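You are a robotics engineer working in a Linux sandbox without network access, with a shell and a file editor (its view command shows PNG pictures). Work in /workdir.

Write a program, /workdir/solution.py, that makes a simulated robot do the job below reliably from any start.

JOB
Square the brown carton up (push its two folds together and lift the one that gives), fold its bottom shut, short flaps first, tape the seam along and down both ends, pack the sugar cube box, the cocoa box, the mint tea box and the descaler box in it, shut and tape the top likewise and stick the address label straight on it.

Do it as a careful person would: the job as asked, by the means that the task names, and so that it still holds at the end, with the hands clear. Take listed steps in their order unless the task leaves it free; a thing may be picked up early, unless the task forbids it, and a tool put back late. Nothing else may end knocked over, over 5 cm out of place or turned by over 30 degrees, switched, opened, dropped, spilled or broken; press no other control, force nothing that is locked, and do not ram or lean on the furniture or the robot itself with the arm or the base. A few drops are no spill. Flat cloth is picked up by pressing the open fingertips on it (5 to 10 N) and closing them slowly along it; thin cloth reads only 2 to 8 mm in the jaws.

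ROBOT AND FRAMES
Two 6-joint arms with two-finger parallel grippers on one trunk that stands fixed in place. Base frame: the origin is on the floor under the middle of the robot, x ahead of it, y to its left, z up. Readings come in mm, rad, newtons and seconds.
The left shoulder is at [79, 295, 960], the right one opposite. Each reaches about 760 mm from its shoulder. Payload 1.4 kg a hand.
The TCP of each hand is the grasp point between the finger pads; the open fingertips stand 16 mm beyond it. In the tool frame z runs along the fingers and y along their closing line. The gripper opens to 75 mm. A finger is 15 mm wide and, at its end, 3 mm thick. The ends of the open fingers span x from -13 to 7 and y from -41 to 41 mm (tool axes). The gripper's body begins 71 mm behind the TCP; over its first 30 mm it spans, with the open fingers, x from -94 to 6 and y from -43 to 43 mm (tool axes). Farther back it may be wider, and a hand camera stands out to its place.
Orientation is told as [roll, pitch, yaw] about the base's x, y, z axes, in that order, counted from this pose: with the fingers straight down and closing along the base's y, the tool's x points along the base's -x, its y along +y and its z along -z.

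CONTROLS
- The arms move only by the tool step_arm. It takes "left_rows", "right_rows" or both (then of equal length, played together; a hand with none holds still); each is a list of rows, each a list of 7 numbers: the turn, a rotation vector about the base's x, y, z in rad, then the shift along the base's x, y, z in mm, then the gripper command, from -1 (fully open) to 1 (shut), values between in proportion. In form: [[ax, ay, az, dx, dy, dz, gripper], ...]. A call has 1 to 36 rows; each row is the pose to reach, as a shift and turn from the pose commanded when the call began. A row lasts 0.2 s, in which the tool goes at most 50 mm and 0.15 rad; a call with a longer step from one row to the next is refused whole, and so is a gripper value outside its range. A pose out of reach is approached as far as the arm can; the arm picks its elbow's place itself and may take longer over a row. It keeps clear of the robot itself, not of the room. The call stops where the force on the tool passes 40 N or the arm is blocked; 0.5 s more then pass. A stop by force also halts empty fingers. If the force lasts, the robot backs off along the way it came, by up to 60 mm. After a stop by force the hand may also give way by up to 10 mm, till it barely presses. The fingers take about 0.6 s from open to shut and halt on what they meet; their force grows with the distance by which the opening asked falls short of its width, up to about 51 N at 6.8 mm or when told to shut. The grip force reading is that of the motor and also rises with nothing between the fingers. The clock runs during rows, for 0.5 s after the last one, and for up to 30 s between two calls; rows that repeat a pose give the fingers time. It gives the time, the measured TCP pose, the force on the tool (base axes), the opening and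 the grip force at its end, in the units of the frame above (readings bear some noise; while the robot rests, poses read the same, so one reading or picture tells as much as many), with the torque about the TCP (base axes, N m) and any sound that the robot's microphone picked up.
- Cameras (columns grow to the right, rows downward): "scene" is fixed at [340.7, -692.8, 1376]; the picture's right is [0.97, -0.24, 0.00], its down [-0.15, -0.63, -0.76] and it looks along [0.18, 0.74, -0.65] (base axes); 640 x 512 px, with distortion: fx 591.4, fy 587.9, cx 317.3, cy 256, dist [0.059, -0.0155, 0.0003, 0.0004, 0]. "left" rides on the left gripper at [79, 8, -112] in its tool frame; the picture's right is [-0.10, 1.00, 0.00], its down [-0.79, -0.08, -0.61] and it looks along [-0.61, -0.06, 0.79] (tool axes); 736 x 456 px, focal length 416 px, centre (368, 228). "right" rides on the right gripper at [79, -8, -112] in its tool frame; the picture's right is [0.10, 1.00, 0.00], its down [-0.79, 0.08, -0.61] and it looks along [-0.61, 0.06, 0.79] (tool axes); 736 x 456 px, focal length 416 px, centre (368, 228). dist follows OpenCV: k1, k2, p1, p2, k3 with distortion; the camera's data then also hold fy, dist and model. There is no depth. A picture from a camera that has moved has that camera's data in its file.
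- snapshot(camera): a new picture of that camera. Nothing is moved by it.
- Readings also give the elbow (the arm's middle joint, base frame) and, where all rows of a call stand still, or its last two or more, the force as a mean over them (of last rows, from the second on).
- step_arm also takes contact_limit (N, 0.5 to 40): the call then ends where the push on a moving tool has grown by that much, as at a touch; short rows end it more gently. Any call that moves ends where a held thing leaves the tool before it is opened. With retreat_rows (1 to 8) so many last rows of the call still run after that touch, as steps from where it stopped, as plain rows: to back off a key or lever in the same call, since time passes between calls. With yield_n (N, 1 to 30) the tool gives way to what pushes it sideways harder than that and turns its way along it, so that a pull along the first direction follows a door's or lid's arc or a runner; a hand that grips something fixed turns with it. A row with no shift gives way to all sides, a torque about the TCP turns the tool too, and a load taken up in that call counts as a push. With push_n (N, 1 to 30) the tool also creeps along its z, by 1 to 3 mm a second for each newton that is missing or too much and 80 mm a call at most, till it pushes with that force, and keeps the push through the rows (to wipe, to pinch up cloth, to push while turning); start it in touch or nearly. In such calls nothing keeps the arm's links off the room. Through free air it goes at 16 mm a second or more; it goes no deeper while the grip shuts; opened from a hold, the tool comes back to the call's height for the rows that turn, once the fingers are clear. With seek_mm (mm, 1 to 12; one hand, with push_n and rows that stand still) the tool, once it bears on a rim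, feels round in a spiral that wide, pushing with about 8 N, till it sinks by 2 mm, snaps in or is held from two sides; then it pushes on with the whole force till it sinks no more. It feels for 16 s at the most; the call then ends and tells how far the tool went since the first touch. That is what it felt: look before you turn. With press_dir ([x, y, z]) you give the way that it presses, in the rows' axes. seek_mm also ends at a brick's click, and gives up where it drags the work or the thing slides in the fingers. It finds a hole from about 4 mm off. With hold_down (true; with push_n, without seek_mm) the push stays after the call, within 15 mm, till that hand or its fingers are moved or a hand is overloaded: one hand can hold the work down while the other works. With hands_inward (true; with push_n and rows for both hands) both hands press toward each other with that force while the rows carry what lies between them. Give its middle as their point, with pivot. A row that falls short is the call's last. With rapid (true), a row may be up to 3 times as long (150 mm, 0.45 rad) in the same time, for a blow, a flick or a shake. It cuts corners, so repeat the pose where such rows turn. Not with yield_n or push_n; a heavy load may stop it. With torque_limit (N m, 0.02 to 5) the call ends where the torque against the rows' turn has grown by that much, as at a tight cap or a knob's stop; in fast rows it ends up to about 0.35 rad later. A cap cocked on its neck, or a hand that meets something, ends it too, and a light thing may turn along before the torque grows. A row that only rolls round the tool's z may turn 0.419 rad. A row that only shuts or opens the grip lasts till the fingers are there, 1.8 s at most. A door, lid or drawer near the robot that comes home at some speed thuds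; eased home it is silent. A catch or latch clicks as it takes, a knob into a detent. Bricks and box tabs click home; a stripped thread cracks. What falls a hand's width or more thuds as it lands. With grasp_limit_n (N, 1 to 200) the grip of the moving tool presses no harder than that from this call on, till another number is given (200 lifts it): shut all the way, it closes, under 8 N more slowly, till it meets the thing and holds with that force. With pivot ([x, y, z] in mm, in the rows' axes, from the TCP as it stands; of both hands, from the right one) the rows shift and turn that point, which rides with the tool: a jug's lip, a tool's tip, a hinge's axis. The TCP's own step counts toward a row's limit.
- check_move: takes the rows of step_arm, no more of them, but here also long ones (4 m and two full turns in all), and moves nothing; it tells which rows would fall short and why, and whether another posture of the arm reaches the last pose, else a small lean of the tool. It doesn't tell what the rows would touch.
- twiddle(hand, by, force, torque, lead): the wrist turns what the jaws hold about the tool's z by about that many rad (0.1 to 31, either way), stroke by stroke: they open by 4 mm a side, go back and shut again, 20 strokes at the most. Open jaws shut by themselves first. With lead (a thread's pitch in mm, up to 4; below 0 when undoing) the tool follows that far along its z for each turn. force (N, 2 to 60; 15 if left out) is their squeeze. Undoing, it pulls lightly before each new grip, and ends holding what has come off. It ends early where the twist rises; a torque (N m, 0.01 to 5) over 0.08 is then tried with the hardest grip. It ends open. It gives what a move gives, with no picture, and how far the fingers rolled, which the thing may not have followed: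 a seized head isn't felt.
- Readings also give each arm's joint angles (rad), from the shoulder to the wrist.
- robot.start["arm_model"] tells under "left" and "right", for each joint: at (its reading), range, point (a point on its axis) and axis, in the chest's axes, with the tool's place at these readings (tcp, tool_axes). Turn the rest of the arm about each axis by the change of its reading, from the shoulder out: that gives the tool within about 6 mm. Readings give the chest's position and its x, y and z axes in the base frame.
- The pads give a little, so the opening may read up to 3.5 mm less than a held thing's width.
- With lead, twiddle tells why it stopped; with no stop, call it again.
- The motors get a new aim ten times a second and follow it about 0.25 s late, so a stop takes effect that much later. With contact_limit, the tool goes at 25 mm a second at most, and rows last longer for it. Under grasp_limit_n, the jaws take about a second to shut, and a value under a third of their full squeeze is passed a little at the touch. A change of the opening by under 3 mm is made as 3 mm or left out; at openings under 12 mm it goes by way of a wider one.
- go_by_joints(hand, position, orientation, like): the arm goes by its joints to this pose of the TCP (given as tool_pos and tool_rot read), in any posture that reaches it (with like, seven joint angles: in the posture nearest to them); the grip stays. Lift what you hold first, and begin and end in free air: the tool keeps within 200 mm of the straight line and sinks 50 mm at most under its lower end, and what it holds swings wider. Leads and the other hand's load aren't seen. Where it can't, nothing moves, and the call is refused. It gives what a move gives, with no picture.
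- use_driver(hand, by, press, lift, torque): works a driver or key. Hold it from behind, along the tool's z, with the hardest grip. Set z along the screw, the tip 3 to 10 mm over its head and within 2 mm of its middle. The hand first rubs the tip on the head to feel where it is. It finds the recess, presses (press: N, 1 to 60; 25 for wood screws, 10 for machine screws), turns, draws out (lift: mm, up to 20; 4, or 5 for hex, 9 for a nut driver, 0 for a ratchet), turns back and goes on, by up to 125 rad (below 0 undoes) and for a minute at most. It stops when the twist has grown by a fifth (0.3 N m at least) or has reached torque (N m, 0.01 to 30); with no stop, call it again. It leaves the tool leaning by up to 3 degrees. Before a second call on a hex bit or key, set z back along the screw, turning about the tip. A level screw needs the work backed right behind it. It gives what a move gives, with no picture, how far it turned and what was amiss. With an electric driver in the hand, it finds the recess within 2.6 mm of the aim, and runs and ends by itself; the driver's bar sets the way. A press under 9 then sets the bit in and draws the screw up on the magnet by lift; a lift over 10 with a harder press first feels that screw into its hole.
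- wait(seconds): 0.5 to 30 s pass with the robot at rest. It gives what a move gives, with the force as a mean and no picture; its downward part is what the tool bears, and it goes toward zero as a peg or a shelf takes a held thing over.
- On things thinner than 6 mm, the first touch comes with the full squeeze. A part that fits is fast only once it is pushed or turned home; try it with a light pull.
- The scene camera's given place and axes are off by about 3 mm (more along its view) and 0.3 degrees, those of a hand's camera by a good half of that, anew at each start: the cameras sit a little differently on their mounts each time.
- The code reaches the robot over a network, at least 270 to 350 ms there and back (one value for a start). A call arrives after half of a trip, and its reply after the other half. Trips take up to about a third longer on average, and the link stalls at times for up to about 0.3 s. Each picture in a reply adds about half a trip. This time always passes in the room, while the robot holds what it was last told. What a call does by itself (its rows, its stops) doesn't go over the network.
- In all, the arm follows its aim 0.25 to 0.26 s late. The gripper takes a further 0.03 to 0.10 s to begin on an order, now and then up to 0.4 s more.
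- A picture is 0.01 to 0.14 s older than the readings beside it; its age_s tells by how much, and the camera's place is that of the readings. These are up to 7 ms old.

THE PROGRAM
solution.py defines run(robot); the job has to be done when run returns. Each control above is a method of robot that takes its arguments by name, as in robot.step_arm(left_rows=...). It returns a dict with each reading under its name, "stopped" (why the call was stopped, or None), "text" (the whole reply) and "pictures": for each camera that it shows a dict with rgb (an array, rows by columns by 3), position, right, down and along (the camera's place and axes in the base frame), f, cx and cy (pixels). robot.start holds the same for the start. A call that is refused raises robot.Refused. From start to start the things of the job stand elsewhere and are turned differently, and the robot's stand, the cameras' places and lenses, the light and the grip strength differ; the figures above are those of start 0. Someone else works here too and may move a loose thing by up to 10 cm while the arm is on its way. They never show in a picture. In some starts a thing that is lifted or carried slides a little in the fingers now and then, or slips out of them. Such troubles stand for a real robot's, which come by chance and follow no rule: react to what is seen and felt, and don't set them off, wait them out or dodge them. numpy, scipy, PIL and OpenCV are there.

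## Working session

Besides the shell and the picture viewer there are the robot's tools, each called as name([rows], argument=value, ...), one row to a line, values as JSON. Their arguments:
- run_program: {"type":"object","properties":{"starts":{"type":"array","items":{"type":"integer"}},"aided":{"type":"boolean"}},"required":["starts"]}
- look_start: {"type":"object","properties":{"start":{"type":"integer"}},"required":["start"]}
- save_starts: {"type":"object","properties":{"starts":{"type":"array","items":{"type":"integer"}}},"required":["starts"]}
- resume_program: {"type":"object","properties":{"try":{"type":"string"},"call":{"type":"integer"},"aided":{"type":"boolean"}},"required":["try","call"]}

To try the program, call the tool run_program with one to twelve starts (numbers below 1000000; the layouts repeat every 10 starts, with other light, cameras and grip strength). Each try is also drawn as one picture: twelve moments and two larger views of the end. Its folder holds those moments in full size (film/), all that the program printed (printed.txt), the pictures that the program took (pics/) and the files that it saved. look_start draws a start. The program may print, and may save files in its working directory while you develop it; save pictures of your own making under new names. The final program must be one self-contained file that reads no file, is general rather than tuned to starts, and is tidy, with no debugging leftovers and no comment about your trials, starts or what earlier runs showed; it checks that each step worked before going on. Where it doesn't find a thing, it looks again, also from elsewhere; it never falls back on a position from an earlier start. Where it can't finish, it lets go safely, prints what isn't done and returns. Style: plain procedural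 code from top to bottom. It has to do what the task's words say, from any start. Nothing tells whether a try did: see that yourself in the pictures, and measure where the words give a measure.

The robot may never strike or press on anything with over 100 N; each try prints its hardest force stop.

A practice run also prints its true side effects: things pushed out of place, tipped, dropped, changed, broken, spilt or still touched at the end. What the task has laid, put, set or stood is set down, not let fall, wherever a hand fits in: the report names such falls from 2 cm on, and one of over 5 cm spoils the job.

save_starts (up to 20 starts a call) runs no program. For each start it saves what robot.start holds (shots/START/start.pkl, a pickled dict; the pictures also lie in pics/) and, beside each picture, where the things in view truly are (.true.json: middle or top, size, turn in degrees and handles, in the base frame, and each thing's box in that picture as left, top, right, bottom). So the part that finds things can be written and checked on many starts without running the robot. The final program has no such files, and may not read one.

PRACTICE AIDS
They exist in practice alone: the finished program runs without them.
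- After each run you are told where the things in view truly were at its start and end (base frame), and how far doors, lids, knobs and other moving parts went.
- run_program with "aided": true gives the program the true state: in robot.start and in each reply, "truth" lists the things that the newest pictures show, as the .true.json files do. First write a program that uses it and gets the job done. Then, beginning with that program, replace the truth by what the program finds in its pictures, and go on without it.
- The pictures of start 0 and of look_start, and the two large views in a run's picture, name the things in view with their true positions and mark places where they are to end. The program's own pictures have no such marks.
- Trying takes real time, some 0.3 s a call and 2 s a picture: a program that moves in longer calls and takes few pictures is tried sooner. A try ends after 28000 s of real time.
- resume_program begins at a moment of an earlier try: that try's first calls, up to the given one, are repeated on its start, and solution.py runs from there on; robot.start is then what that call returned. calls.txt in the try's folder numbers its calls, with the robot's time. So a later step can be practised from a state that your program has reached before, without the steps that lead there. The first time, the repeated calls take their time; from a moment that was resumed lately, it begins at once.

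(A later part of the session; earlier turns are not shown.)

```bash
cd /workdir && sed -n 216,440p steps.py
```

```text
    if all(G.carton.flaps[flaps]<rest+0.3): return
    station(*pack_places(G.carton)); M=middle(); points=surroundings()
    lean={h:best(np.arange(0.25,0.9,0.05),lambda lean: splay_fitness(h,M,lean,points)) for h in SIDE}
    start=dict(zip(SIDE,np.clip(-G.carton.flaps[flaps],0,1))); expect(folded(flaps,rest))
    def both(*stages): return {h:[splay_pose(h,M,lean[h],max(start[h],part*SPLAY[h]),*how) for part,*how in stages] for h in SIDE}
    travel({'left':0,'right':0},**{h:way[0] for h,way in both((0,0,16,100)).items()}); confirm_carton(); settle('left','right')
    move(10,**both((0,0,14),(0,0,4))); outs={h:np.clip(rad(range(0,121,10)),start[h],SPLAY[h]) for h in SIDE}
    move(10,hold=1,**{h:[splay_pose(h,M,lean[h],out,np.interp(out,[0,0.5,2.1],[0,3.2,4.8])) for out in outs[h]] for h in SIDE}); wait(5)
    move(10,**both((0.83,2.8),(0.71,1.2),(0.58,),(0.5,0,25)))
    review(*G.outcomes); require(all(G.carton.flaps[flaps]<rest+0.35),'a short flap still stands up')
def fold_postures(h,M,keys):
    """Heading and tilt of a hand at each of these angles of its short flap, clear of the long flaps."""
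    points=surroundings(); long=cloud(panels(G.carton)[4+upper_flaps(G.carton)[:2]],8); chosen=[]
    options=[np.array(posture) for posture in product(np.arange(0,1.6,0.1),np.arange(0.15,1.1,0.1))]
    for angle in keys[::-1]:
        usual=[1.3,np.interp(angle,[-1.5,0,1.2,2.3,2.65],[0.9,1.05,0.8,0.75,0.3])]; later=chosen[0] if chosen else(angle,np.array(usual))
        def ratings(posture):
            for t in(0,0.5):
                between=posture*(1-t)+later[1]*t if chosen else posture; a=angle*(1-t)+later[0]*t; R=facing(-SIDE[h]*between[0],between[1])
                P=short_flap_pose(h,M,R,a,0,0,102 if a==keys[0] else 60); yield from fitness(h,0,[P],points)
                yield reachable(h,short_flap_pose(h,M,R,a,5*(a>=0))); yield hand_gaps(P,0,long).min()/9
        chosen.insert(0,(angle,best(sorted(options,key=lambda posture: norm(posture-usual)+norm(posture-later[1])/2),ratings)))
    log('  postures',h,[p for _,p in chosen])
    return np.array([posture for _,posture in chosen]).T
def fold_short(farthest):
    """Press both short flaps in past level and hold them there, so that they stay down."""
    M=middle(); flaps=upper_flaps(G.carton)[2:]; splayed=dict(zip(SIDE,np.maximum(-G.carton.flaps[flaps],0))); rest=farthest*0.62
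    keys={h:[-splayed[h]-0.33,0,0.7,1.4,farthest] for h in SIDE}; postures={h:fold_postures(h,M,keys[h]) for h in SIDE}; expect(folded(flaps,rest))
    def at(h,angle,*how):
        heading,tilt=(np.interp(angle,keys[h],values) for values in postures[h])
        return short_flap_pose(h,M,facing(-SIDE[h]*heading,tilt),angle,*how)
    travel({'left':0,'right':0},**{h:at(h,keys[h][0],0,0,102) for h in SIDE}); confirm_carton(); settle('left','right')
    move(10,**{h:[at(h,keys[h][0]*(1-t),2*t*splayed[h],0,80-20*t) for t in np.linspace(0,1,7)] for h in SIDE})
    move(10,**{h:[at(h,rad(a),min(4,a/10+3*splayed[h])) for a in range(0,61,10)] for h in SIDE})
    move(10,hold=2,**{h:[at(h,a,0.5+a*2+splayed[h],0,np.interp(a,[1.2,2,2.3,2.6],[60,55,55,60])) for a in np.linspace(rad(70),farthest,9)] for h in SIDE}); wait(30)
    log('  short',[ap(inv(M)@here(h),TIP) for h in SIDE])
    move(10,**{h:[at(h,*stage) for stage in((farthest-0.26,3.5,0,55),(farthest-0.52,2,0,55),(rest,0,0,55),(rest,0,15,50))] for h in SIDE})
    move(12,**{h:toward(h,G.aim[h],EZ*70+M[:3,1]*SIDE[h]*20) for h in SIDE})
    review(*G.outcomes); require(G.carton.flaps[flaps].min()>rad(55),'a short flap has not stayed down')
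def roll_pose(M,side,angle,back=0.,force=0.):
    """The left hand on the end of the far (side 1) or near (-1) long flap."""
    P=M@pose([side*(76.6-52*np.sin(angle)),94,50.5+52*np.cos(angle)],Ry(-side*angle)@facing(-PI/2,rad(72)))
    return press('left',P@pose([0,0,-back]),-EZ*force)
def keep_pose(M,z,force=0.): return press('right',tip(ap(M,[-24,0,z]),M[:3,:3]@facing(0,0.4),NAIL),-EZ*force)
def fold_long(side):
    """Roll a long flap down over the short ones; it springs back to about halfway."""
    flaps=upper_flaps(G.carton); flap=flaps[(side+1)//2]
    if G.carton.flaps[flap]>rad(30): return
    place_for_taping(); M=middle(); start=G.carton.flaps[flap]
    expect(folded(flap,rad(43))); springy=side>0 and G.carton.flaps[flaps[2:]].min()<rad(88)
    travel({'left':40},left=roll_pose(M,side,start,50))
    if springy: travel({'right':75},right=keep_pose(M,90))
    confirm_carton()
    if springy: move(10,right=keep_pose(M,70)); settle('right'); move(6,hold=1,right=[keep_pose(M,48),keep_pose(M,36,2)])
    move(12,left=roll_pose(M,side,start,36)); settle('left'); move(10,left=roll_pose(M,side,start)); settle('left'); pinch_card('left')
    move(8,0.07,2,left=[roll_pose(M,side,a,0,3) for a in np.linspace(start+0.05,rad(78),9)]); wait(3)
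    move(8,0.06,1,left=[roll_pose(M,side,rad(a),0,force) for a,force in((66,1.5),(56,0.7),(47,0))])
    grip('left',16); move(10,left=[roll_pose(M,side,rad(47),42),shift(roll_pose(M,side,rad(47),60),EZ*15)])
    if springy: move(12,right=[keep_pose(M,55),shift(keep_pose(M,140),-M[:3,0]*25)])
    review(*G.outcomes); require(G.carton.flaps[flap]>rad(25),'a long flap has not stayed down')

#### Taping
# The hand's pose in the gun's frame: as the gun lies at first, and turned about for taping.
CARRY_GRASP=pose([-196.5,32.5,-7],Ry(-rad(35))@DOWN)
TAPE_GRASP=pose([-190,32.5,-7],DOWN@Rz(PI))
def take_gun(grasp):
    require(overlook('right',ap(G.things['tape gun'],[-165,45,0]),330) is not None,'the tape gun is out of reach'); spot('tape gun','right')
    P=G.things['tape gun']@grasp; travel({'right':50},right=shift(P,EZ*70))
    move(15,right=shift(P,EZ*12)); settle('right'); move(5,right=P); settle('right'); grip('right',0)
    require(17<width('right')<27,'the fingers did not get the handle')
    hold('right','tape gun',grasp,GUN_BALLS); G.weight['right']=(4.5,ap(inv(grasp),[-125,50,0])); move(8,right=shift(P,EZ*40))
def gun_fitness(place,grasps,points): return fitness('right',50,(shift(place@grasp,EZ*z) for grasp in grasps for z in(0,70)),points)
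def turn_gun():
    """Lay the gun so that it can be taken for taping."""
    home=G.things['tape gun']; points=surroundings('tape gun'); others=np.r_[points,cloud(panels(G.carton))]
    if min(gun_fitness(home,[TAPE_GRASP],points))>0.5: return
    options=sorted(product(range(0,-101,-20),[-25],rad(range(20,81,6))),key=lambda x: 60*x[2]-x[0])
    def ratings(place):
        yield from gun_fitness(place,(TAPE_GRASP,CARRY_GRASP),points); yield from spaced(ap(place,GUN_SOLIDS),others,50)
    place=best((slid(home,*x,HUB) for x in options),ratings)
    take_gun(CARRY_GRASP); lay('right',place)
def return_gun():
    home=G.homes['tape gun']
    if alike(G.things['tape gun'],home,15,0.1): return
    take_gun(CARRY_GRASP); lay('right',home); park(); find('tape gun')
    require(alike(G.things['tape gun'],home,25,0.17),'the tape gun is not back in its place')
def gun_pose(M,y,z,lean):
    """The gun with its roller at (y, z) over the carton's seam and its handle leaning toward the left end."""
    x=-EZ*np.cos(lean)-EY*np.sin(lean); up=EZ*np.sin(lean)-EY*np.cos(lean)
    return M@pose([0,y,z],np.c_[x,up,np.cross(x,up)])
def roller_pose(M,grasp,y,z,lean,force=(0,0)): return press('right',gun_pose(M,y,z,lean)@grasp,M[:3,:3]@np.r_[0,force],inv(grasp)[:3,3])
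def straddle_pose(M,y,z,force=0.): return press('left',tip(ap(M,[0,y,z]),M[:3,:3]@facing(-PI/2,0.55),NAIL),-EZ*force)
def steady_pose(M,x,y,z,force=0.): return press('left',tip(ap(M,[x,y,z]),facing(-PI/2,1.1)),-EZ*force)
GUN_LEAN=rad(57)
def place_for_taping():
    """Bring the carton to where the long flaps can be rolled down and the seam taped."""
    points=surroundings(); others=surroundings('tape gun')
    def ratings(M):
        yield from spaced(panels(placed(M)),points)
        guns=[gun_pose(M,*at) for at in((-150,16,0),(-119,6,0),(-100,64,0),(92,64,GUN_LEAN),(121,1,GUN_LEAN),(139,1,rad(30)))]
        yield from fitness('right',22,[P@TAPE_GRASP for P in guns]+[keep_pose(M,90)],others)
        yield reachable('right',roller_pose(M,TAPE_GRASP,121,1,GUN_LEAN,(-4.3,0)))*3
        yield from fitness('left',40,(roll_pose(M,side,a,back) for side in(1,-1) for a,back in((0,50),(0,0),(rad(78),0),(rad(47),60))),points)
        yield from fitness('left',40,[straddle_pose(M,45,118),straddle_pose(M,45,52,13),steady_pose(M,140,30,100),steady_pose(M,0,-25,58,12)],points)
        yield from spaced([part for P in guns for part in ap(P,GUN_SOLIDS)],others,12)
    station(places(505,-100,middle()[2,3],[140,145,135,150,130]),ratings)
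def tape():
    """Hold the long flaps down, run the gun up one end, along the seam and down the other end, and cut."""
    place_for_taping(); take_gun(TAPE_GRASP); M=middle(); grasp=G.held['right'].grasp; axle=ap(inv(grasp),[0,0,0]); push=5; down=8; tail=6
    shut=folded(upper_flaps(G.carton),SHUT); expect(shut)
    def roller(*at): return roller_pose(M,grasp,*at)
    def found(): return ap(inv(M)@here('right'),axle)[1:]
    def round_corner(start,lean):
        """Feel the roller round an edge; start is the angle from upright of the face that it leaves."""
        def normal(a): return np.array([np.sin(a),np.cos(a)])
        place=first=found(); lead=6
        for _ in range(18):
            sunk=(first-place)@normal(start); log('  corner',place,lead)
            if sunk>20: return
            a=start+np.arccos(np.clip(1-(sunk-1)/17,0,1)); onward=normal(a+PI/2)
            move(8,hold=1,right=roller(*(place+lead*onward),lean,0.5*onward-3.5*normal(min(a+0.3*(sunk>3),start+PI/2))))
            lead=lead+4 if(found()-place)@onward<2.5 else 6; place=found()
        raise Trouble('the roller does not go round an edge')
    travel({'left':68},right=roller(-150,tail+10,0),left=straddle_pose(M,45,118)); confirm_carton()
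    move(10,left=straddle_pose(M,45,100)); settle('left')
    for z,force,opening in((88,1,66),(78,4,60),(68,7,52),(60,9,44),(54,11,38),(52,13,34)): move(8,openings={'left':opening},left=straddle_pose(M,45,z,force))
    held=ap(inv(M)@here('left'),NAIL); log('  straddle',held); require(held[2]<60,'the long flaps do not go down')
    see_carton(shut,retreat=False); M=middle()
    move(10,right=roller(-128,tail,0)); settle('right',point=axle)
    move(4,hold=2,right=[roller(-119,tail,0),roller(-119,tail,0,(push,0))]); log('  touch',found())
    move(4,hold=1,right=roller(-119,42,0,(push,0))); round_corner(-PI/2,0); top=found()[1]
    move(5,hold=1,right=[roller(y,top,0,(0,-down)) for y in(-80,-10)])
    # The tape now holds the flaps. The left hand makes way, and steadies the carton from behind the gun.
    move(10,left=[straddle_pose(M,45,50,4),straddle_pose(M,45,52),straddle_pose(M,60,85)]); travel({'left':0},left=steady_pose(M,140,30,100))
    move(5,0.04,1,right=[roller(85,top,GUN_LEAN,(0,-down)),roller(92,top,GUN_LEAN,(0,-push))])
    move(12,left=[steady_pose(M,0,-25,z) for z in(90,64)]); settle('left'); move(8,hold=1,left=[steady_pose(M,0,-25,58,force) for force in(0,12)])
    round_corner(0,GUN_LEAN); y,z=found()
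    move(4,hold=1,right=[roller(min(y,121),z,GUN_LEAN,(-push,0)),roller(121,tail-5,GUN_LEAN,(-push,0))]); y,z=found(); log('  down',y,z)
    for lean in rad([50,43,36,29,22]):
        cut='snap' in move(4,0.04,1,right=roller(y+max(0,rad(42)-lean)*26,z,lean,(-3,0)))
        if cut: break
    move(6,right=roller(y+18,z,lean)); move(12,left=[steady_pose(M,0,-25,z) for z in(58,85)]); park('left')
    move(12,right=roller(y+25,z+90,rad(30))); lay('right',G.held['right'].source); review(shut); require(cut,'the tape was not cut')

#### Packing
# For each box: its place in the carton, and the tilt of the hand that brings it.
SLOTS={'sugar cube box':(-31,48,0.06),'cocoa box':(31,48,0.06),'mint tea box':(31,-48,0.41),'descaler box':(-31,-48,0.41)}
def box_grasp(name):
    _,y,tilt=SLOTS[name]; return pose([6*np.sign(y),0,G.sizes[name][2]/2-3],facing(0,tilt))
def stow_pose(M,name,x,y,z,lean=0.):
    """The hand with a box whose lowest edge is at height z over (x, y) of the carton, leaning away from the long wall."""
    size=G.sizes[name]; pitch=max(0,np.interp(z,[-15,15,70],[0,0.2,0.4])-SLOTS[name][2])
    return M@pose([x,y,z+size[2]/2+size[1]/2*abs(np.sin(lean))],Rz(-PI/2)@Rx(lean)@Ry(-pitch))@box_grasp(name)
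def stow_way(name):
    x,y,_=SLOTS[name]; lean=0.24*np.sign(x)
    return [(0,110,108),(0,0.6*y,70),(0.9*x,y,15,lean),(x,y,-12,lean),(x,y,-48,lean)]
def pack_places(c):
    """Places for the standing carton c, rated by whether all slots are within reach and its splayed flaps leave the boxes free."""
    points=surroundings(); c=folded(upper_flaps(c)[2:],[-0.6*SPLAY[h] for h in SIDE],c)
    picks=[shift(G.things[name]@box_grasp(name),EZ*z) for name in BOXES if name in G.things for z in(0,50)]
    def ratings(M):
        yield from fitness('left',60,(stow_pose(M,name,*at) for name in BOXES for at in stow_way(name)[::2]),points)
        walls=panels(placed(M,c)); yield from spaced(walls,points); walls=cloud(walls,20)
        for P in picks: yield hand_gaps(P,75,walls).min()/12
        for h in SIDE: yield max(min(splay_fitness(h,M,lean,points)) for lean in(0.3,0.55,0.8))
    return places(425,-40,803.7,[118,126,134,142,150,156]),ratings
def grasp_fitness(name,place,grasp):
    points=np.r_[surroundings(name),cloud(panels(G.carton))]
    return fitness('left',G.sizes[name][1]+16,(place@grasp@pose([0,0,-back]) for back in(0,25,50)),points)
def take_box(name,grasp):
    """Take a box by its long sides and lift it."""
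    size=G.sizes[name]; above=pose([0,0,42/grasp[2,2]])
    travel({'left':75},left=G.things[name]@grasp@above); settle('left'); spot(name,'left'); P=G.things[name]@grasp
    move(10,openings={'left':size[1]+18},left=P@pose([0,0,-28])); settle('left'); move(8,left=P); settle('left',within=2.5); grip('left',0,grasp_limit_n=25)
    require(abs(width('left')-size[1])<5,f'the fingers did not get the {name}')
    hold('left',name,grasp,np.array([(u*(size[0]/2-20),v*8,0,26) for u in(-1,0,1) for v in(-1,1)]))
    move(12,left=[shift(P,EZ*8),shift(P@pose([0,0,-42]),EZ*8)])
def free_box(name):
    """Where the hand has no room to take a box as its slot needs it, bring it back to where it first stood."""
    place=G.things[name]; home=G.homes[name]
    if alike(place,home,15,0.2) or min(grasp_fitness(name,place,box_grasp(name)))>0.3: return
    ways=sorted(product(np.arange(-0.3,1.25,0.15),(0,PI),range(-30,31,15)),key=lambda way: abs(way[0]-0.3)+way[1]+abs(way[2])/60)
    def ratings(grasp):
        yield from grasp_fitness(name,place,grasp); yield from grasp_fitness(name,home,grasp)
    take_box(name,best([pose([along,0,G.sizes[name][2]/2-3],facing(heading,tilt)) for tilt,heading,along in ways],ratings)); lay('left',home)
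def pack(name):
    """Set a box down in its slot."""
    if name not in G.things: return
    free_box(name); take_box(name,box_grasp(name)); size=G.sizes[name]; M=middle(); way=stow_way(name); x,y,_,lean=way[-1]
    travel(left=stow_pose(M,name,*way[0])); confirm_carton()
    move(12,left=[stow_pose(M,name,*at) for at in way[1:3]]); settle('left'); move(6,left=[stow_pose(M,name,*at) for at in way[3:]])
    P=G.aim['left']; move(5,hold=1,left=press('left',P,-EZ*1.2)); high=here('left')[2,3]-P[2,3]; log('  stowed',high)
    require(high<12,f'the {name} does not go down into the carton')
    release('left'); grip('left',size[1]+9,grasp_limit_n=200)
    move(12,left=[stow_pose(M,name,*at) for at in((x,y,-15,lean),(0.8*x,y,10,lean),way[1],(0,90,85))])

#### The label
LABEL_GRASP=tip([-43,0,0],facing(0,rad(70),-PI/2))
def label_pose(M,height,force=0.):
    """The left hand with the label's free end on the carton's top and its held end this high."""
    y=np.sqrt(100**2-min(height-3,52)**2)-57
    return press('left',M@tip([-37,y,52.1+height],facing(-PI/2,rad(70),-PI/2)),-EZ*force)
def dab_pose(M,x,y,height,force=0.): return press('right',tip(ap(M,[x,y,52.1+height]),M[:3,:3]@facing(0.4,0.6),NAIL),-EZ*force)
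def stick_label():
    """Peel the label off its feeder by the end that stands out, lay it along the carton's top and press it on."""
    require(overlook('left',G.things['label'][:3,3],240) is not None,'the label is out of reach'); spot('label','left')
    B=G.things['label']; P=B@LABEL_GRASP; M=middle()
    travel({'left':26},left=shift(P,-B[:3,0]*45)); settle('left'); move(8,left=P); settle('left'); grip('left',0)
    move(5,hold=1,left=[shift(P,EZ*up-B[:3,0]*back) for back,up in((15,0),(40,3),(70,8),(100,20),(110,60))])
    G.load['left']=np.array([[0,-10,60,45.],[0,-20,100,45]]); travel(left=label_pose(M,100)); release('left'); confirm_carton()
    move(8,left=label_pose(M,68)); settle('left'); move(4,hold=1,left=[label_pose(M,height) for height in(52,40,25,12,5)])
    settle('left'); move(4,hold=1,left=label_pose(M,4,1))
    travel({'right':30},right=dab_pose(M,-37,-20,35)); move(8,right=dab_pose(M,-37,-20,10)); settle('right')
    move(6,hold=1,right=[dab_pose(M,-37,-20,0,force) for force in(0,6)])
    grip('left',8); move(4,hold=1,left=shift(label_pose(M,4),M[:3,1]*45+EZ*4)); move(12,left=shift(label_pose(M,4),M[:3,1]*70+EZ*50)); park('left')
    for y in(-45,0,20,45):
        move(10,right=[G.aim['right']]+[dab_pose(M,-37,y,10)]); move(6,hold=1,right=[dab_pose(M,-37,y,0,force) for force in(0,6)])
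    move(10,right=[dab_pose(M,-37,45,height) for height in(0,40)]); review(G.carton)
```

```bash
cd /workdir && sed -n 1,200p sight.py
```

```text
#### The things
CARD=3.2
# The angle of a flap that is held down level.
SHUT=PI/2
BOXES={'sugar cube box':('blue',(88,52,36)),'cocoa box':('red',(90,50,40)),'mint tea box':('green',(75,54,40)),'descaler box':('yellow',(80,46,30))}
# The gun's frame has its origin in the roller, x from the handle to the roller and z along the roller.
HUB=np.array([-105.5,59,0])
GUN_BALLS=np.array([(0,0,0,30),(-50,15,0,38),(-105,59,0,62),(-180,32,0,22),(-230,32,0,22),(-280,32,0,22)],float)
GUN_SOLIDS=[block((-295,20,-15),(-160,45,15)),block((-60,-14,-29),(14,45,29)),*[ap(pose(HUB,Rz(a)),block((-51,-21,-29),(51,21,29))) for a in np.arange(4)*PI/4]]
GUN_RED=[block((-295,22,-13),(-165,43,13)),HUB+[(36*np.cos(a),36*np.sin(a),26) for a in np.arange(20)*PI/10]]
# The leaflet's frame lies in the middle of its front edge, the label's in its middle.
LEAFLET=slab(np.array([0,-210,0]),(134,0,265),(0,420,0),(2,0,-1))
LABEL=block((-57,-38,-0.2),(57,38,0.2))
def appearance(name):
    """A thing's colour, the parts that show it, and the height of its frame."""
    if name in BOXES:
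        size=G.sizes[name]; return BOXES[name][0],[block(-size/2,size/2)],TABLE+size[2]/2
    return {'tape gun':('red',GUN_RED,779),'label':('white',[LABEL],825),'leaflet':('white',[LEAFLET],TABLE)}[name]
def solids(name):
    """Slabs that hold a thing, where it stands."""
    if name=='tape gun': parts=GUN_SOLIDS
    elif name=='beyond the boxes': parts=[block((250,0,0),(700,60,95))]
    elif name=='label': parts=[block((-35,-61,-75),(86,61,0)),LABEL]
    else: parts=appearance(name)[1]
    return ap(G.things[name],parts)
def carton(frame,skew,flaps):
    """A state of the carton.

    The frame lies in the middle of the front wall's outside, with x along that wall, y from bottom to top and z inward.
    The skew is the angle between front and side wall. The flaps are front, right, back and left, first at the bottom.
    """
    return SimpleNamespace(frame=frame,skew=skew,flaps=np.array(flaps,float))
def centre(c): return np.array([75*np.cos(c.skew),0,CARD+75*np.sin(c.skew)])
def panels(c):
    """The four walls and eight flaps as slabs."""
    side=np.array([np.cos(c.skew),0,np.sin(c.skew)])*150; folds=np.array([[-105,0,CARD],[105,0,CARD]]); folds=np.r_[folds,folds[::-1]+side]
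    slabs=np.zeros((12,8,3))
    for i,(a,b) in enumerate(zip(folds,np.roll(folds,-1,0))):
        along=unit(b-a); out=np.array([along[2],0,-along[0]]); half=47. if i%2 else 50.5
        slabs[i]=slab(a-EY*half,b-a,EY*2*half,out*CARD)
        for k,end in((i,-EY),(i+4,EY)):
            cos,sin=np.cos(c.flaps[k]),np.sin(c.flaps[k]); face=out*cos+end*sin
            slabs[4+k]=slab(a+along*3+end*half+(out-face)*CARD/2,b-a-6*along,(end*cos-out*sin)*76.3,face*CARD)
    return ap(c.frame,slabs)
def middle(c=None):
    """Upright frame in the carton's middle, with y along its long walls toward the robot's left."""
    c=c or G.carton; y=unit(c.frame[:3,0]*[1,1,0]); y*=np.sign(y[1])
    return pose(ap(c.frame,centre(c)),np.c_[np.cross(y,EZ),y,EZ])
def placed(M,c=None):
    """The carton as it would be with its middle at M."""
    c=c or G.carton; return carton(M@inv(middle(c))@c.frame,c.skew,c.flaps)
def lying(c): return abs(c.frame[2,1])<0.5
def upper_flaps(c):
    """Numbers of the flaps at the upper end of the standing carton: the near and far long one, the left and right short one."""
    first=0 if c.frame[2,1]<0 else 4; at=ap(inv(middle(c)),panels(carton(c.frame,c.skew,np.zeros(8))).mean(1))[4+first:8+first]
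    return first+np.array([at[:,0].argmin(),at[:,0].argmax(),at[:,1].argmax(),at[:,1].argmin()])
def folded(flaps,angle,c=None):
    """The carton as it would be with these flaps at this angle."""
    c=carton(**vars(c or G.carton)); c.flaps[flaps]=angle; return c
def flat(frame): return carton(frame,rad(2.2),np.zeros(8))

#### Pictures
# Shares of red, green and blue once a camera is balanced so that the card reads CARD_COLOUR.
CARD_COLOUR=np.array([1.25,1.03,0.77])
HUES={'white':(.325,.333,.342),'card':(.41,.338,.252),'tape':(.5,.335,.165),'red':(.55,.23,.22),'yellow':(.46,.39,.15),'green':(.23,.46,.31),'blue':(.17,.29,.54),'teal':(.15,.41,.44)}
# For each colour, the mix of the channels in which its edges stand out.
CONTRAST={'white':(0,0,.4),'card':(1,0,-1),'red':(1,-1,0),'yellow':(.5,.5,-1),'green':(-.5,1,-.5),'blue':(-.5,-.5,1)}
def mount(h):
    """Nominal pose of a hand's camera in its tool frame."""
    along=unit([-0.61,-0.06*SIDE[h],0.79]); down=unit(np.cross(along,[-0.1*SIDE[h],1,0]))
    return pose([79,8*SIDE[h],-112],np.c_[np.cross(down,along),down,along])
def camera_pose(p,errors=None):
    e=G.errors[p['name']] if errors is None else errors
    return p['given']@nudge(e) if p['name']=='scene' else posed(p['name'],p['joints'],e)@p['given']@nudge(e[12:])
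def project(p,points):
    Q=ap(inv(p['pose']),points); z=np.maximum(Q[...,2],5); x=Q[...,0]/z; y=Q[...,1]/z
    k1,k2,p1,p2,k3=p.get('dist',np.zeros(5)); r=np.minimum(x*x+y*y,1.5); g=1+r*(k1+r*(k2+r*k3))
    x,y=x*g+2*p1*x*y+p2*(r+2*x*x),y*g+p1*(r+2*y*y)+2*p2*x*y
    return np.stack([x*p['f']+p['cx'],y*p.get('fy',p['f'])+p['cy']],-1)-0.5
def depth(p,points): return ap(inv(p['pose']),points)[...,2]
def lookup(image,pixels):
    """The image's values at these pixels; zero beyond its border."""
    u=np.rint(pixels).astype(int); size=np.array(image.shape[1::-1]); v=np.clip(u,0,size-1)
    return image[v[...,1],v[...,0]]*(u==v).all(-1)
def paint(p,parts,balls=()):
    """Where convex parts and balls show in a picture."""
    mask=np.zeros(p['rgb'].shape[:2],'u1')
    for part in parts:
        if depth(p,part).min()>15: cv2.fillConvexPoly(mask,cv2.convexHull(np.clip(project(p,part),-5e3,5e3).astype('i4')),1)
    for ball in balls:
        z=depth(p,ball[:3])
        if z>ball[3]: cv2.circle(mask,project(p,ball[:3]).astype(int).tolist(),int(1.15*ball[3]*p['f']/z),1,-1)
    return mask
def arm_shadow(p,h,q):
    """What an arm and its load hide in a picture."""
    M=posed(h,q); parts=hand_parts(width(h)); balls=carried(h,M)
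    if p['name']==h: parts=parts[:7]
    else: balls=np.r_[balls,links(h,q),[np.r_[shoulder(h),55]]]
    return paint(p,[ap(M,part) for part in parts],balls)
def snap(name):
    """A new picture, with its camera's true pose and the pixels that the arms leave open."""
    p=G.robot.snapshot(camera=name)['pictures'][name]; p['name']=name; p['given']=pose(p['position'],np.c_[p['right'],p['down'],p['along']])
    if name in SIDE: p['given']=inv(reading(name))@p['given']; p['joints']=joints(name)
    p['pose']=camera_pose(p); grow=9 if name=='scene' else 21
    p['open']=cv2.dilate(sum(arm_shadow(p,h,joints(h)) for h in SIDE),np.ones((grow,grow),'u1'))==0
    keep_picture(p)
    return p
def balanced(p,blur): return cv2.GaussianBlur(p['rgb'].astype('f4'),(0,0),blur)*G.gains[p['name']].astype('f4')
def coloured(p,colour):
    """Where a picture has this colour."""
    image=balanced(p,1.)+0.03; shares=image/image.sum(2,keepdims=True)
    nearest=cdist(shares.reshape(-1,3),list(HUES.values())).argmin(1).reshape(shares.shape[:2]); names=list(HUES)
    if colour=='white': return (nearest==0)&(image.min(2)>1.25)
    return np.isin(nearest,[names.index(n) for n in(('card','tape') if colour=='card' else(colour,))])
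def outline(p,parts,step):
    """Points along the outline of convex parts: the corners that each lies between, how far along, and its outward normal."""
    corners=np.concatenate(parts); pixels=project(p,corners); first=np.cumsum([0]+[len(part) for part in parts])
    hulls=[a+cv2.convexHull(pixels[a:b].astype('f4'),returnPoints=False)[:,0] for a,b in zip(first,first[1:])]
    i=np.concatenate(hulls); j=np.concatenate([np.roll(hull,-1) for hull in hulls]); run=pixels[j]-pixels[i]
    normals=np.c_[run[:,1],-run[:,0]]/np.maximum(norm(run,axis=1,keepdims=True),1e-9)
    counts=np.rint(norm(corners[j]-corners[i],axis=1)/step).astype(int); edge=np.repeat(np.arange(len(i)),counts)
    t=np.concatenate([(np.arange(n)+0.5)/max(n,1) for n in counts])[:,None]; points=corners[i[edge]]*(1-t)+corners[j[edge]]*t
    keep=depth(p,points)>40; starts=np.cumsum([0]+[len(hull) for hull in hulls[:-1]])
    for out in(1.5,3,6):
        beyond=(project(p,points)+normals[edge]*out)@normals.T-(normals*pixels[i]).sum(1)
        keep&=np.maximum.reduceat(beyond,starts,axis=1).min(1)>0
    return i[edge][keep],j[edge][keep],t[keep],normals[edge][keep]
def between(parts,i,j,t):
    corners=np.concatenate(parts); return corners[i]*(1-t)+corners[j]*t
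def search(pictures,colour,shape,span,step,turns):
    """The slide (dx, dy, turn) at which shape(dx, dy, turn) best frames the colour."""
    maps=[(p,coloured(p,colour)*p['open'],p['open']) for p in pictures]; best=np.zeros(3)
    for span,step,turns in((span,step,turns),(step*1.5,step/2,np.linspace(-1,1,5)*np.ptp(turns)/len(turns))):
        grid=np.array([(x,y,0) for x,y in product(np.arange(-span,span+1,step),repeat=2)]); found=[]
        for turn in best[2]+turns:
            parts=shape(best[0],best[1],turn); score=np.zeros(len(grid))
            for p,mask,seen in maps:
                i,j,t,normals=outline(p,parts,8); some=slice(None,None,1+len(i)//70); points=between(parts,i,j,t)[some]
                if not len(points): continue
                out=normals[some]@p['pose'][:3,:2].T*step*0.8
                inner,outer=(project(p,grid[:,None]+points+side*out) for side in(-1,1))
                both=lookup(seen,inner)&lookup(seen,outer)
                score+=(both*(lookup(mask,inner)*1.2-0.2-lookup(mask,outer))).mean(1)
            found.append((score.max(),*(best[:2]+grid[score.argmax(),:2]),turn))
        best=np.array(max(found)[1:])
    return best
def edges(contrast,pixels,normals,radius):
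    """Along each normal, the place where the contrast falls most steeply, and whether it is an edge."""
    offsets=np.arange(-radius-1,radius+1.1,0.5); at=(pixels[:,None]+normals[:,None]*offsets[:,None]).astype('f4')
    profile=cv2.remap(contrast,at[...,0],at[...,1],cv2.INTER_LINEAR,borderMode=cv2.BORDER_REPLICATE)
    fall=profile[:,:-4]-profile[:,4:]; offsets=offsets[2:-2]
    k=np.clip((fall*(1-0.3*abs(offsets)/radius)).argmax(1),1,len(offsets)-2); a,b,c=(fall[np.arange(len(k)),k+d] for d in(-1,0,1))
    offset=offsets[k]+0.25*np.clip((a-c)/np.minimum(a-2*b+c,-1e-6),-2,2)
    return pixels+normals*offset[:,None],b>0.07
def refine(pictures,colour,shape,start,spread,radii):
    """Fit shape(*x) to the edges in the pictures, x being within about spread of start; the radii of the search are in mm.

    Returns x, the share of the outline that is in view, the share of that which meets an edge, and how well x is known.
    """
    contrasts=[balanced(p,0.7)@np.float32(CONTRAST[colour]) for p in pictures]; x=np.array(start,float)
    def misfit(x,matches):
        parts=shape(*x); off=np.concatenate([((project(p,between(parts,*where))-edge)*normals).sum(1)/slack for p,where,edge,normals,slack in matches])
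        return np.r_[np.sign(off)*np.sqrt(np.log1p(off**2)),(x-start)/spread]
    for radius in radii:
        parts=shape(*x); matches=[]; whole=seen=0; step=np.clip(np.ptp(np.concatenate(parts),axis=0).max()/30,3,7)
        for p,contrast in zip(pictures,contrasts):
            i,j,t,normals=outline(p,parts,step); points=between(parts,i,j,t); pixels=project(p,points); whole+=len(i)
            shown=lookup(p['open'],pixels+normals*3)&lookup(p['open'],pixels-normals*3); seen+=shown.sum()
            if not shown.any(): continue
            reach=max(2.5,radius*p['f']/np.median(depth(p,points)))
            edge,real=edges(contrast,pixels,normals,reach); ok=shown&real&lookup(p['open'],edge)
            matches.append((p,(i[ok],j[ok],t[ok]),edge[ok],normals[ok],reach/4))
        if sum(len(m[2]) for m in matches)<12: return SimpleNamespace(x=x,seen=seen/max(whole,1),agree=0.,known=np.diag(1/np.square(spread)))
        fit=least_squares(misfit,x,x_scale=spread,max_nfev=12,args=(matches,)); x=fit.x
    return SimpleNamespace(x=x,seen=seen/whole,agree=(abs(fit.fun[:-len(x)])<1.33).sum()/seen,known=fit.jac.T@fit.jac)
def doubt(fit):
    """Standard error of a fitted slide, in mm on a lever of 100 mm."""
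    return norm(np.sqrt(np.diag(np.linalg.inv(fit.known))[:3])*[1,1,100])
def behind_things(p,place,spared='carton'):
    """The picture with those pixels shut that things nearer than a place may hide."""
    parts=[part for name in G.things if name!=spared for part in solids(name)]+list(panels(G.carton) if spared!='carton' else [])
    nearer=[part for part in parts if norm(part.mean(0)-p['pose'][:3,3])<norm(place-p['pose'][:3,3])]
    return dict(p,open=p['open']&(cv2.dilate(paint(p,nearer),np.ones((5,5),'u1'))==0))
def locate(name,pictures,guess,span,turn):
    """A thing's pose within span and turn of a guess, or None."""
    colour,parts,height=appearance(name); guess=shift(guess,EZ*(height-guess[2,3])); pivot=np.concatenate(parts).mean(0)
    def shape(*x): return [ap(slid(guess,*x,pivot),part) for part in parts]
    size=np.ptp(np.concatenate(parts),axis=0).max(); step=20 if name=='leaflet' else 9
    start=search(pictures,colour,shape,span,step,np.linspace(-turn,turn,3+int(turn*size/step/1.5)))
    pictures=[behind_things(p,ap(slid(guess,*start,pivot),pivot),name) for p in pictures]
    fit=refine(pictures,colour,shape,start,[30,30,0.4],(step*1.2,step/2,3,2))
    fill=[coloured(p,colour)[(paint(p,shape(*fit.x))>0)&p['open']] for p in pictures]; fill=np.concatenate(fill+[[0]]).mean()
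    log('  locate',name,[p['name'] for p in pictures],fit.x,'seen %.2f agree %.2f fill %.2f doubt %.1f'%(fit.seen,fit.agree,fill,doubt(fit)))
    if fit.agree>(0.6 if name in BOXES else 0.45) and fill>0.45 and fit.seen>0.3 and doubt(fit)<4: return slid(guess,*fit.x,pivot)
    return None
def hidden(p,points,slabs):
    """Which points lie behind one of the slabs in a picture."""
    behind=np.zeros(points.shape[:-1],bool)
    for s in slabs:
```

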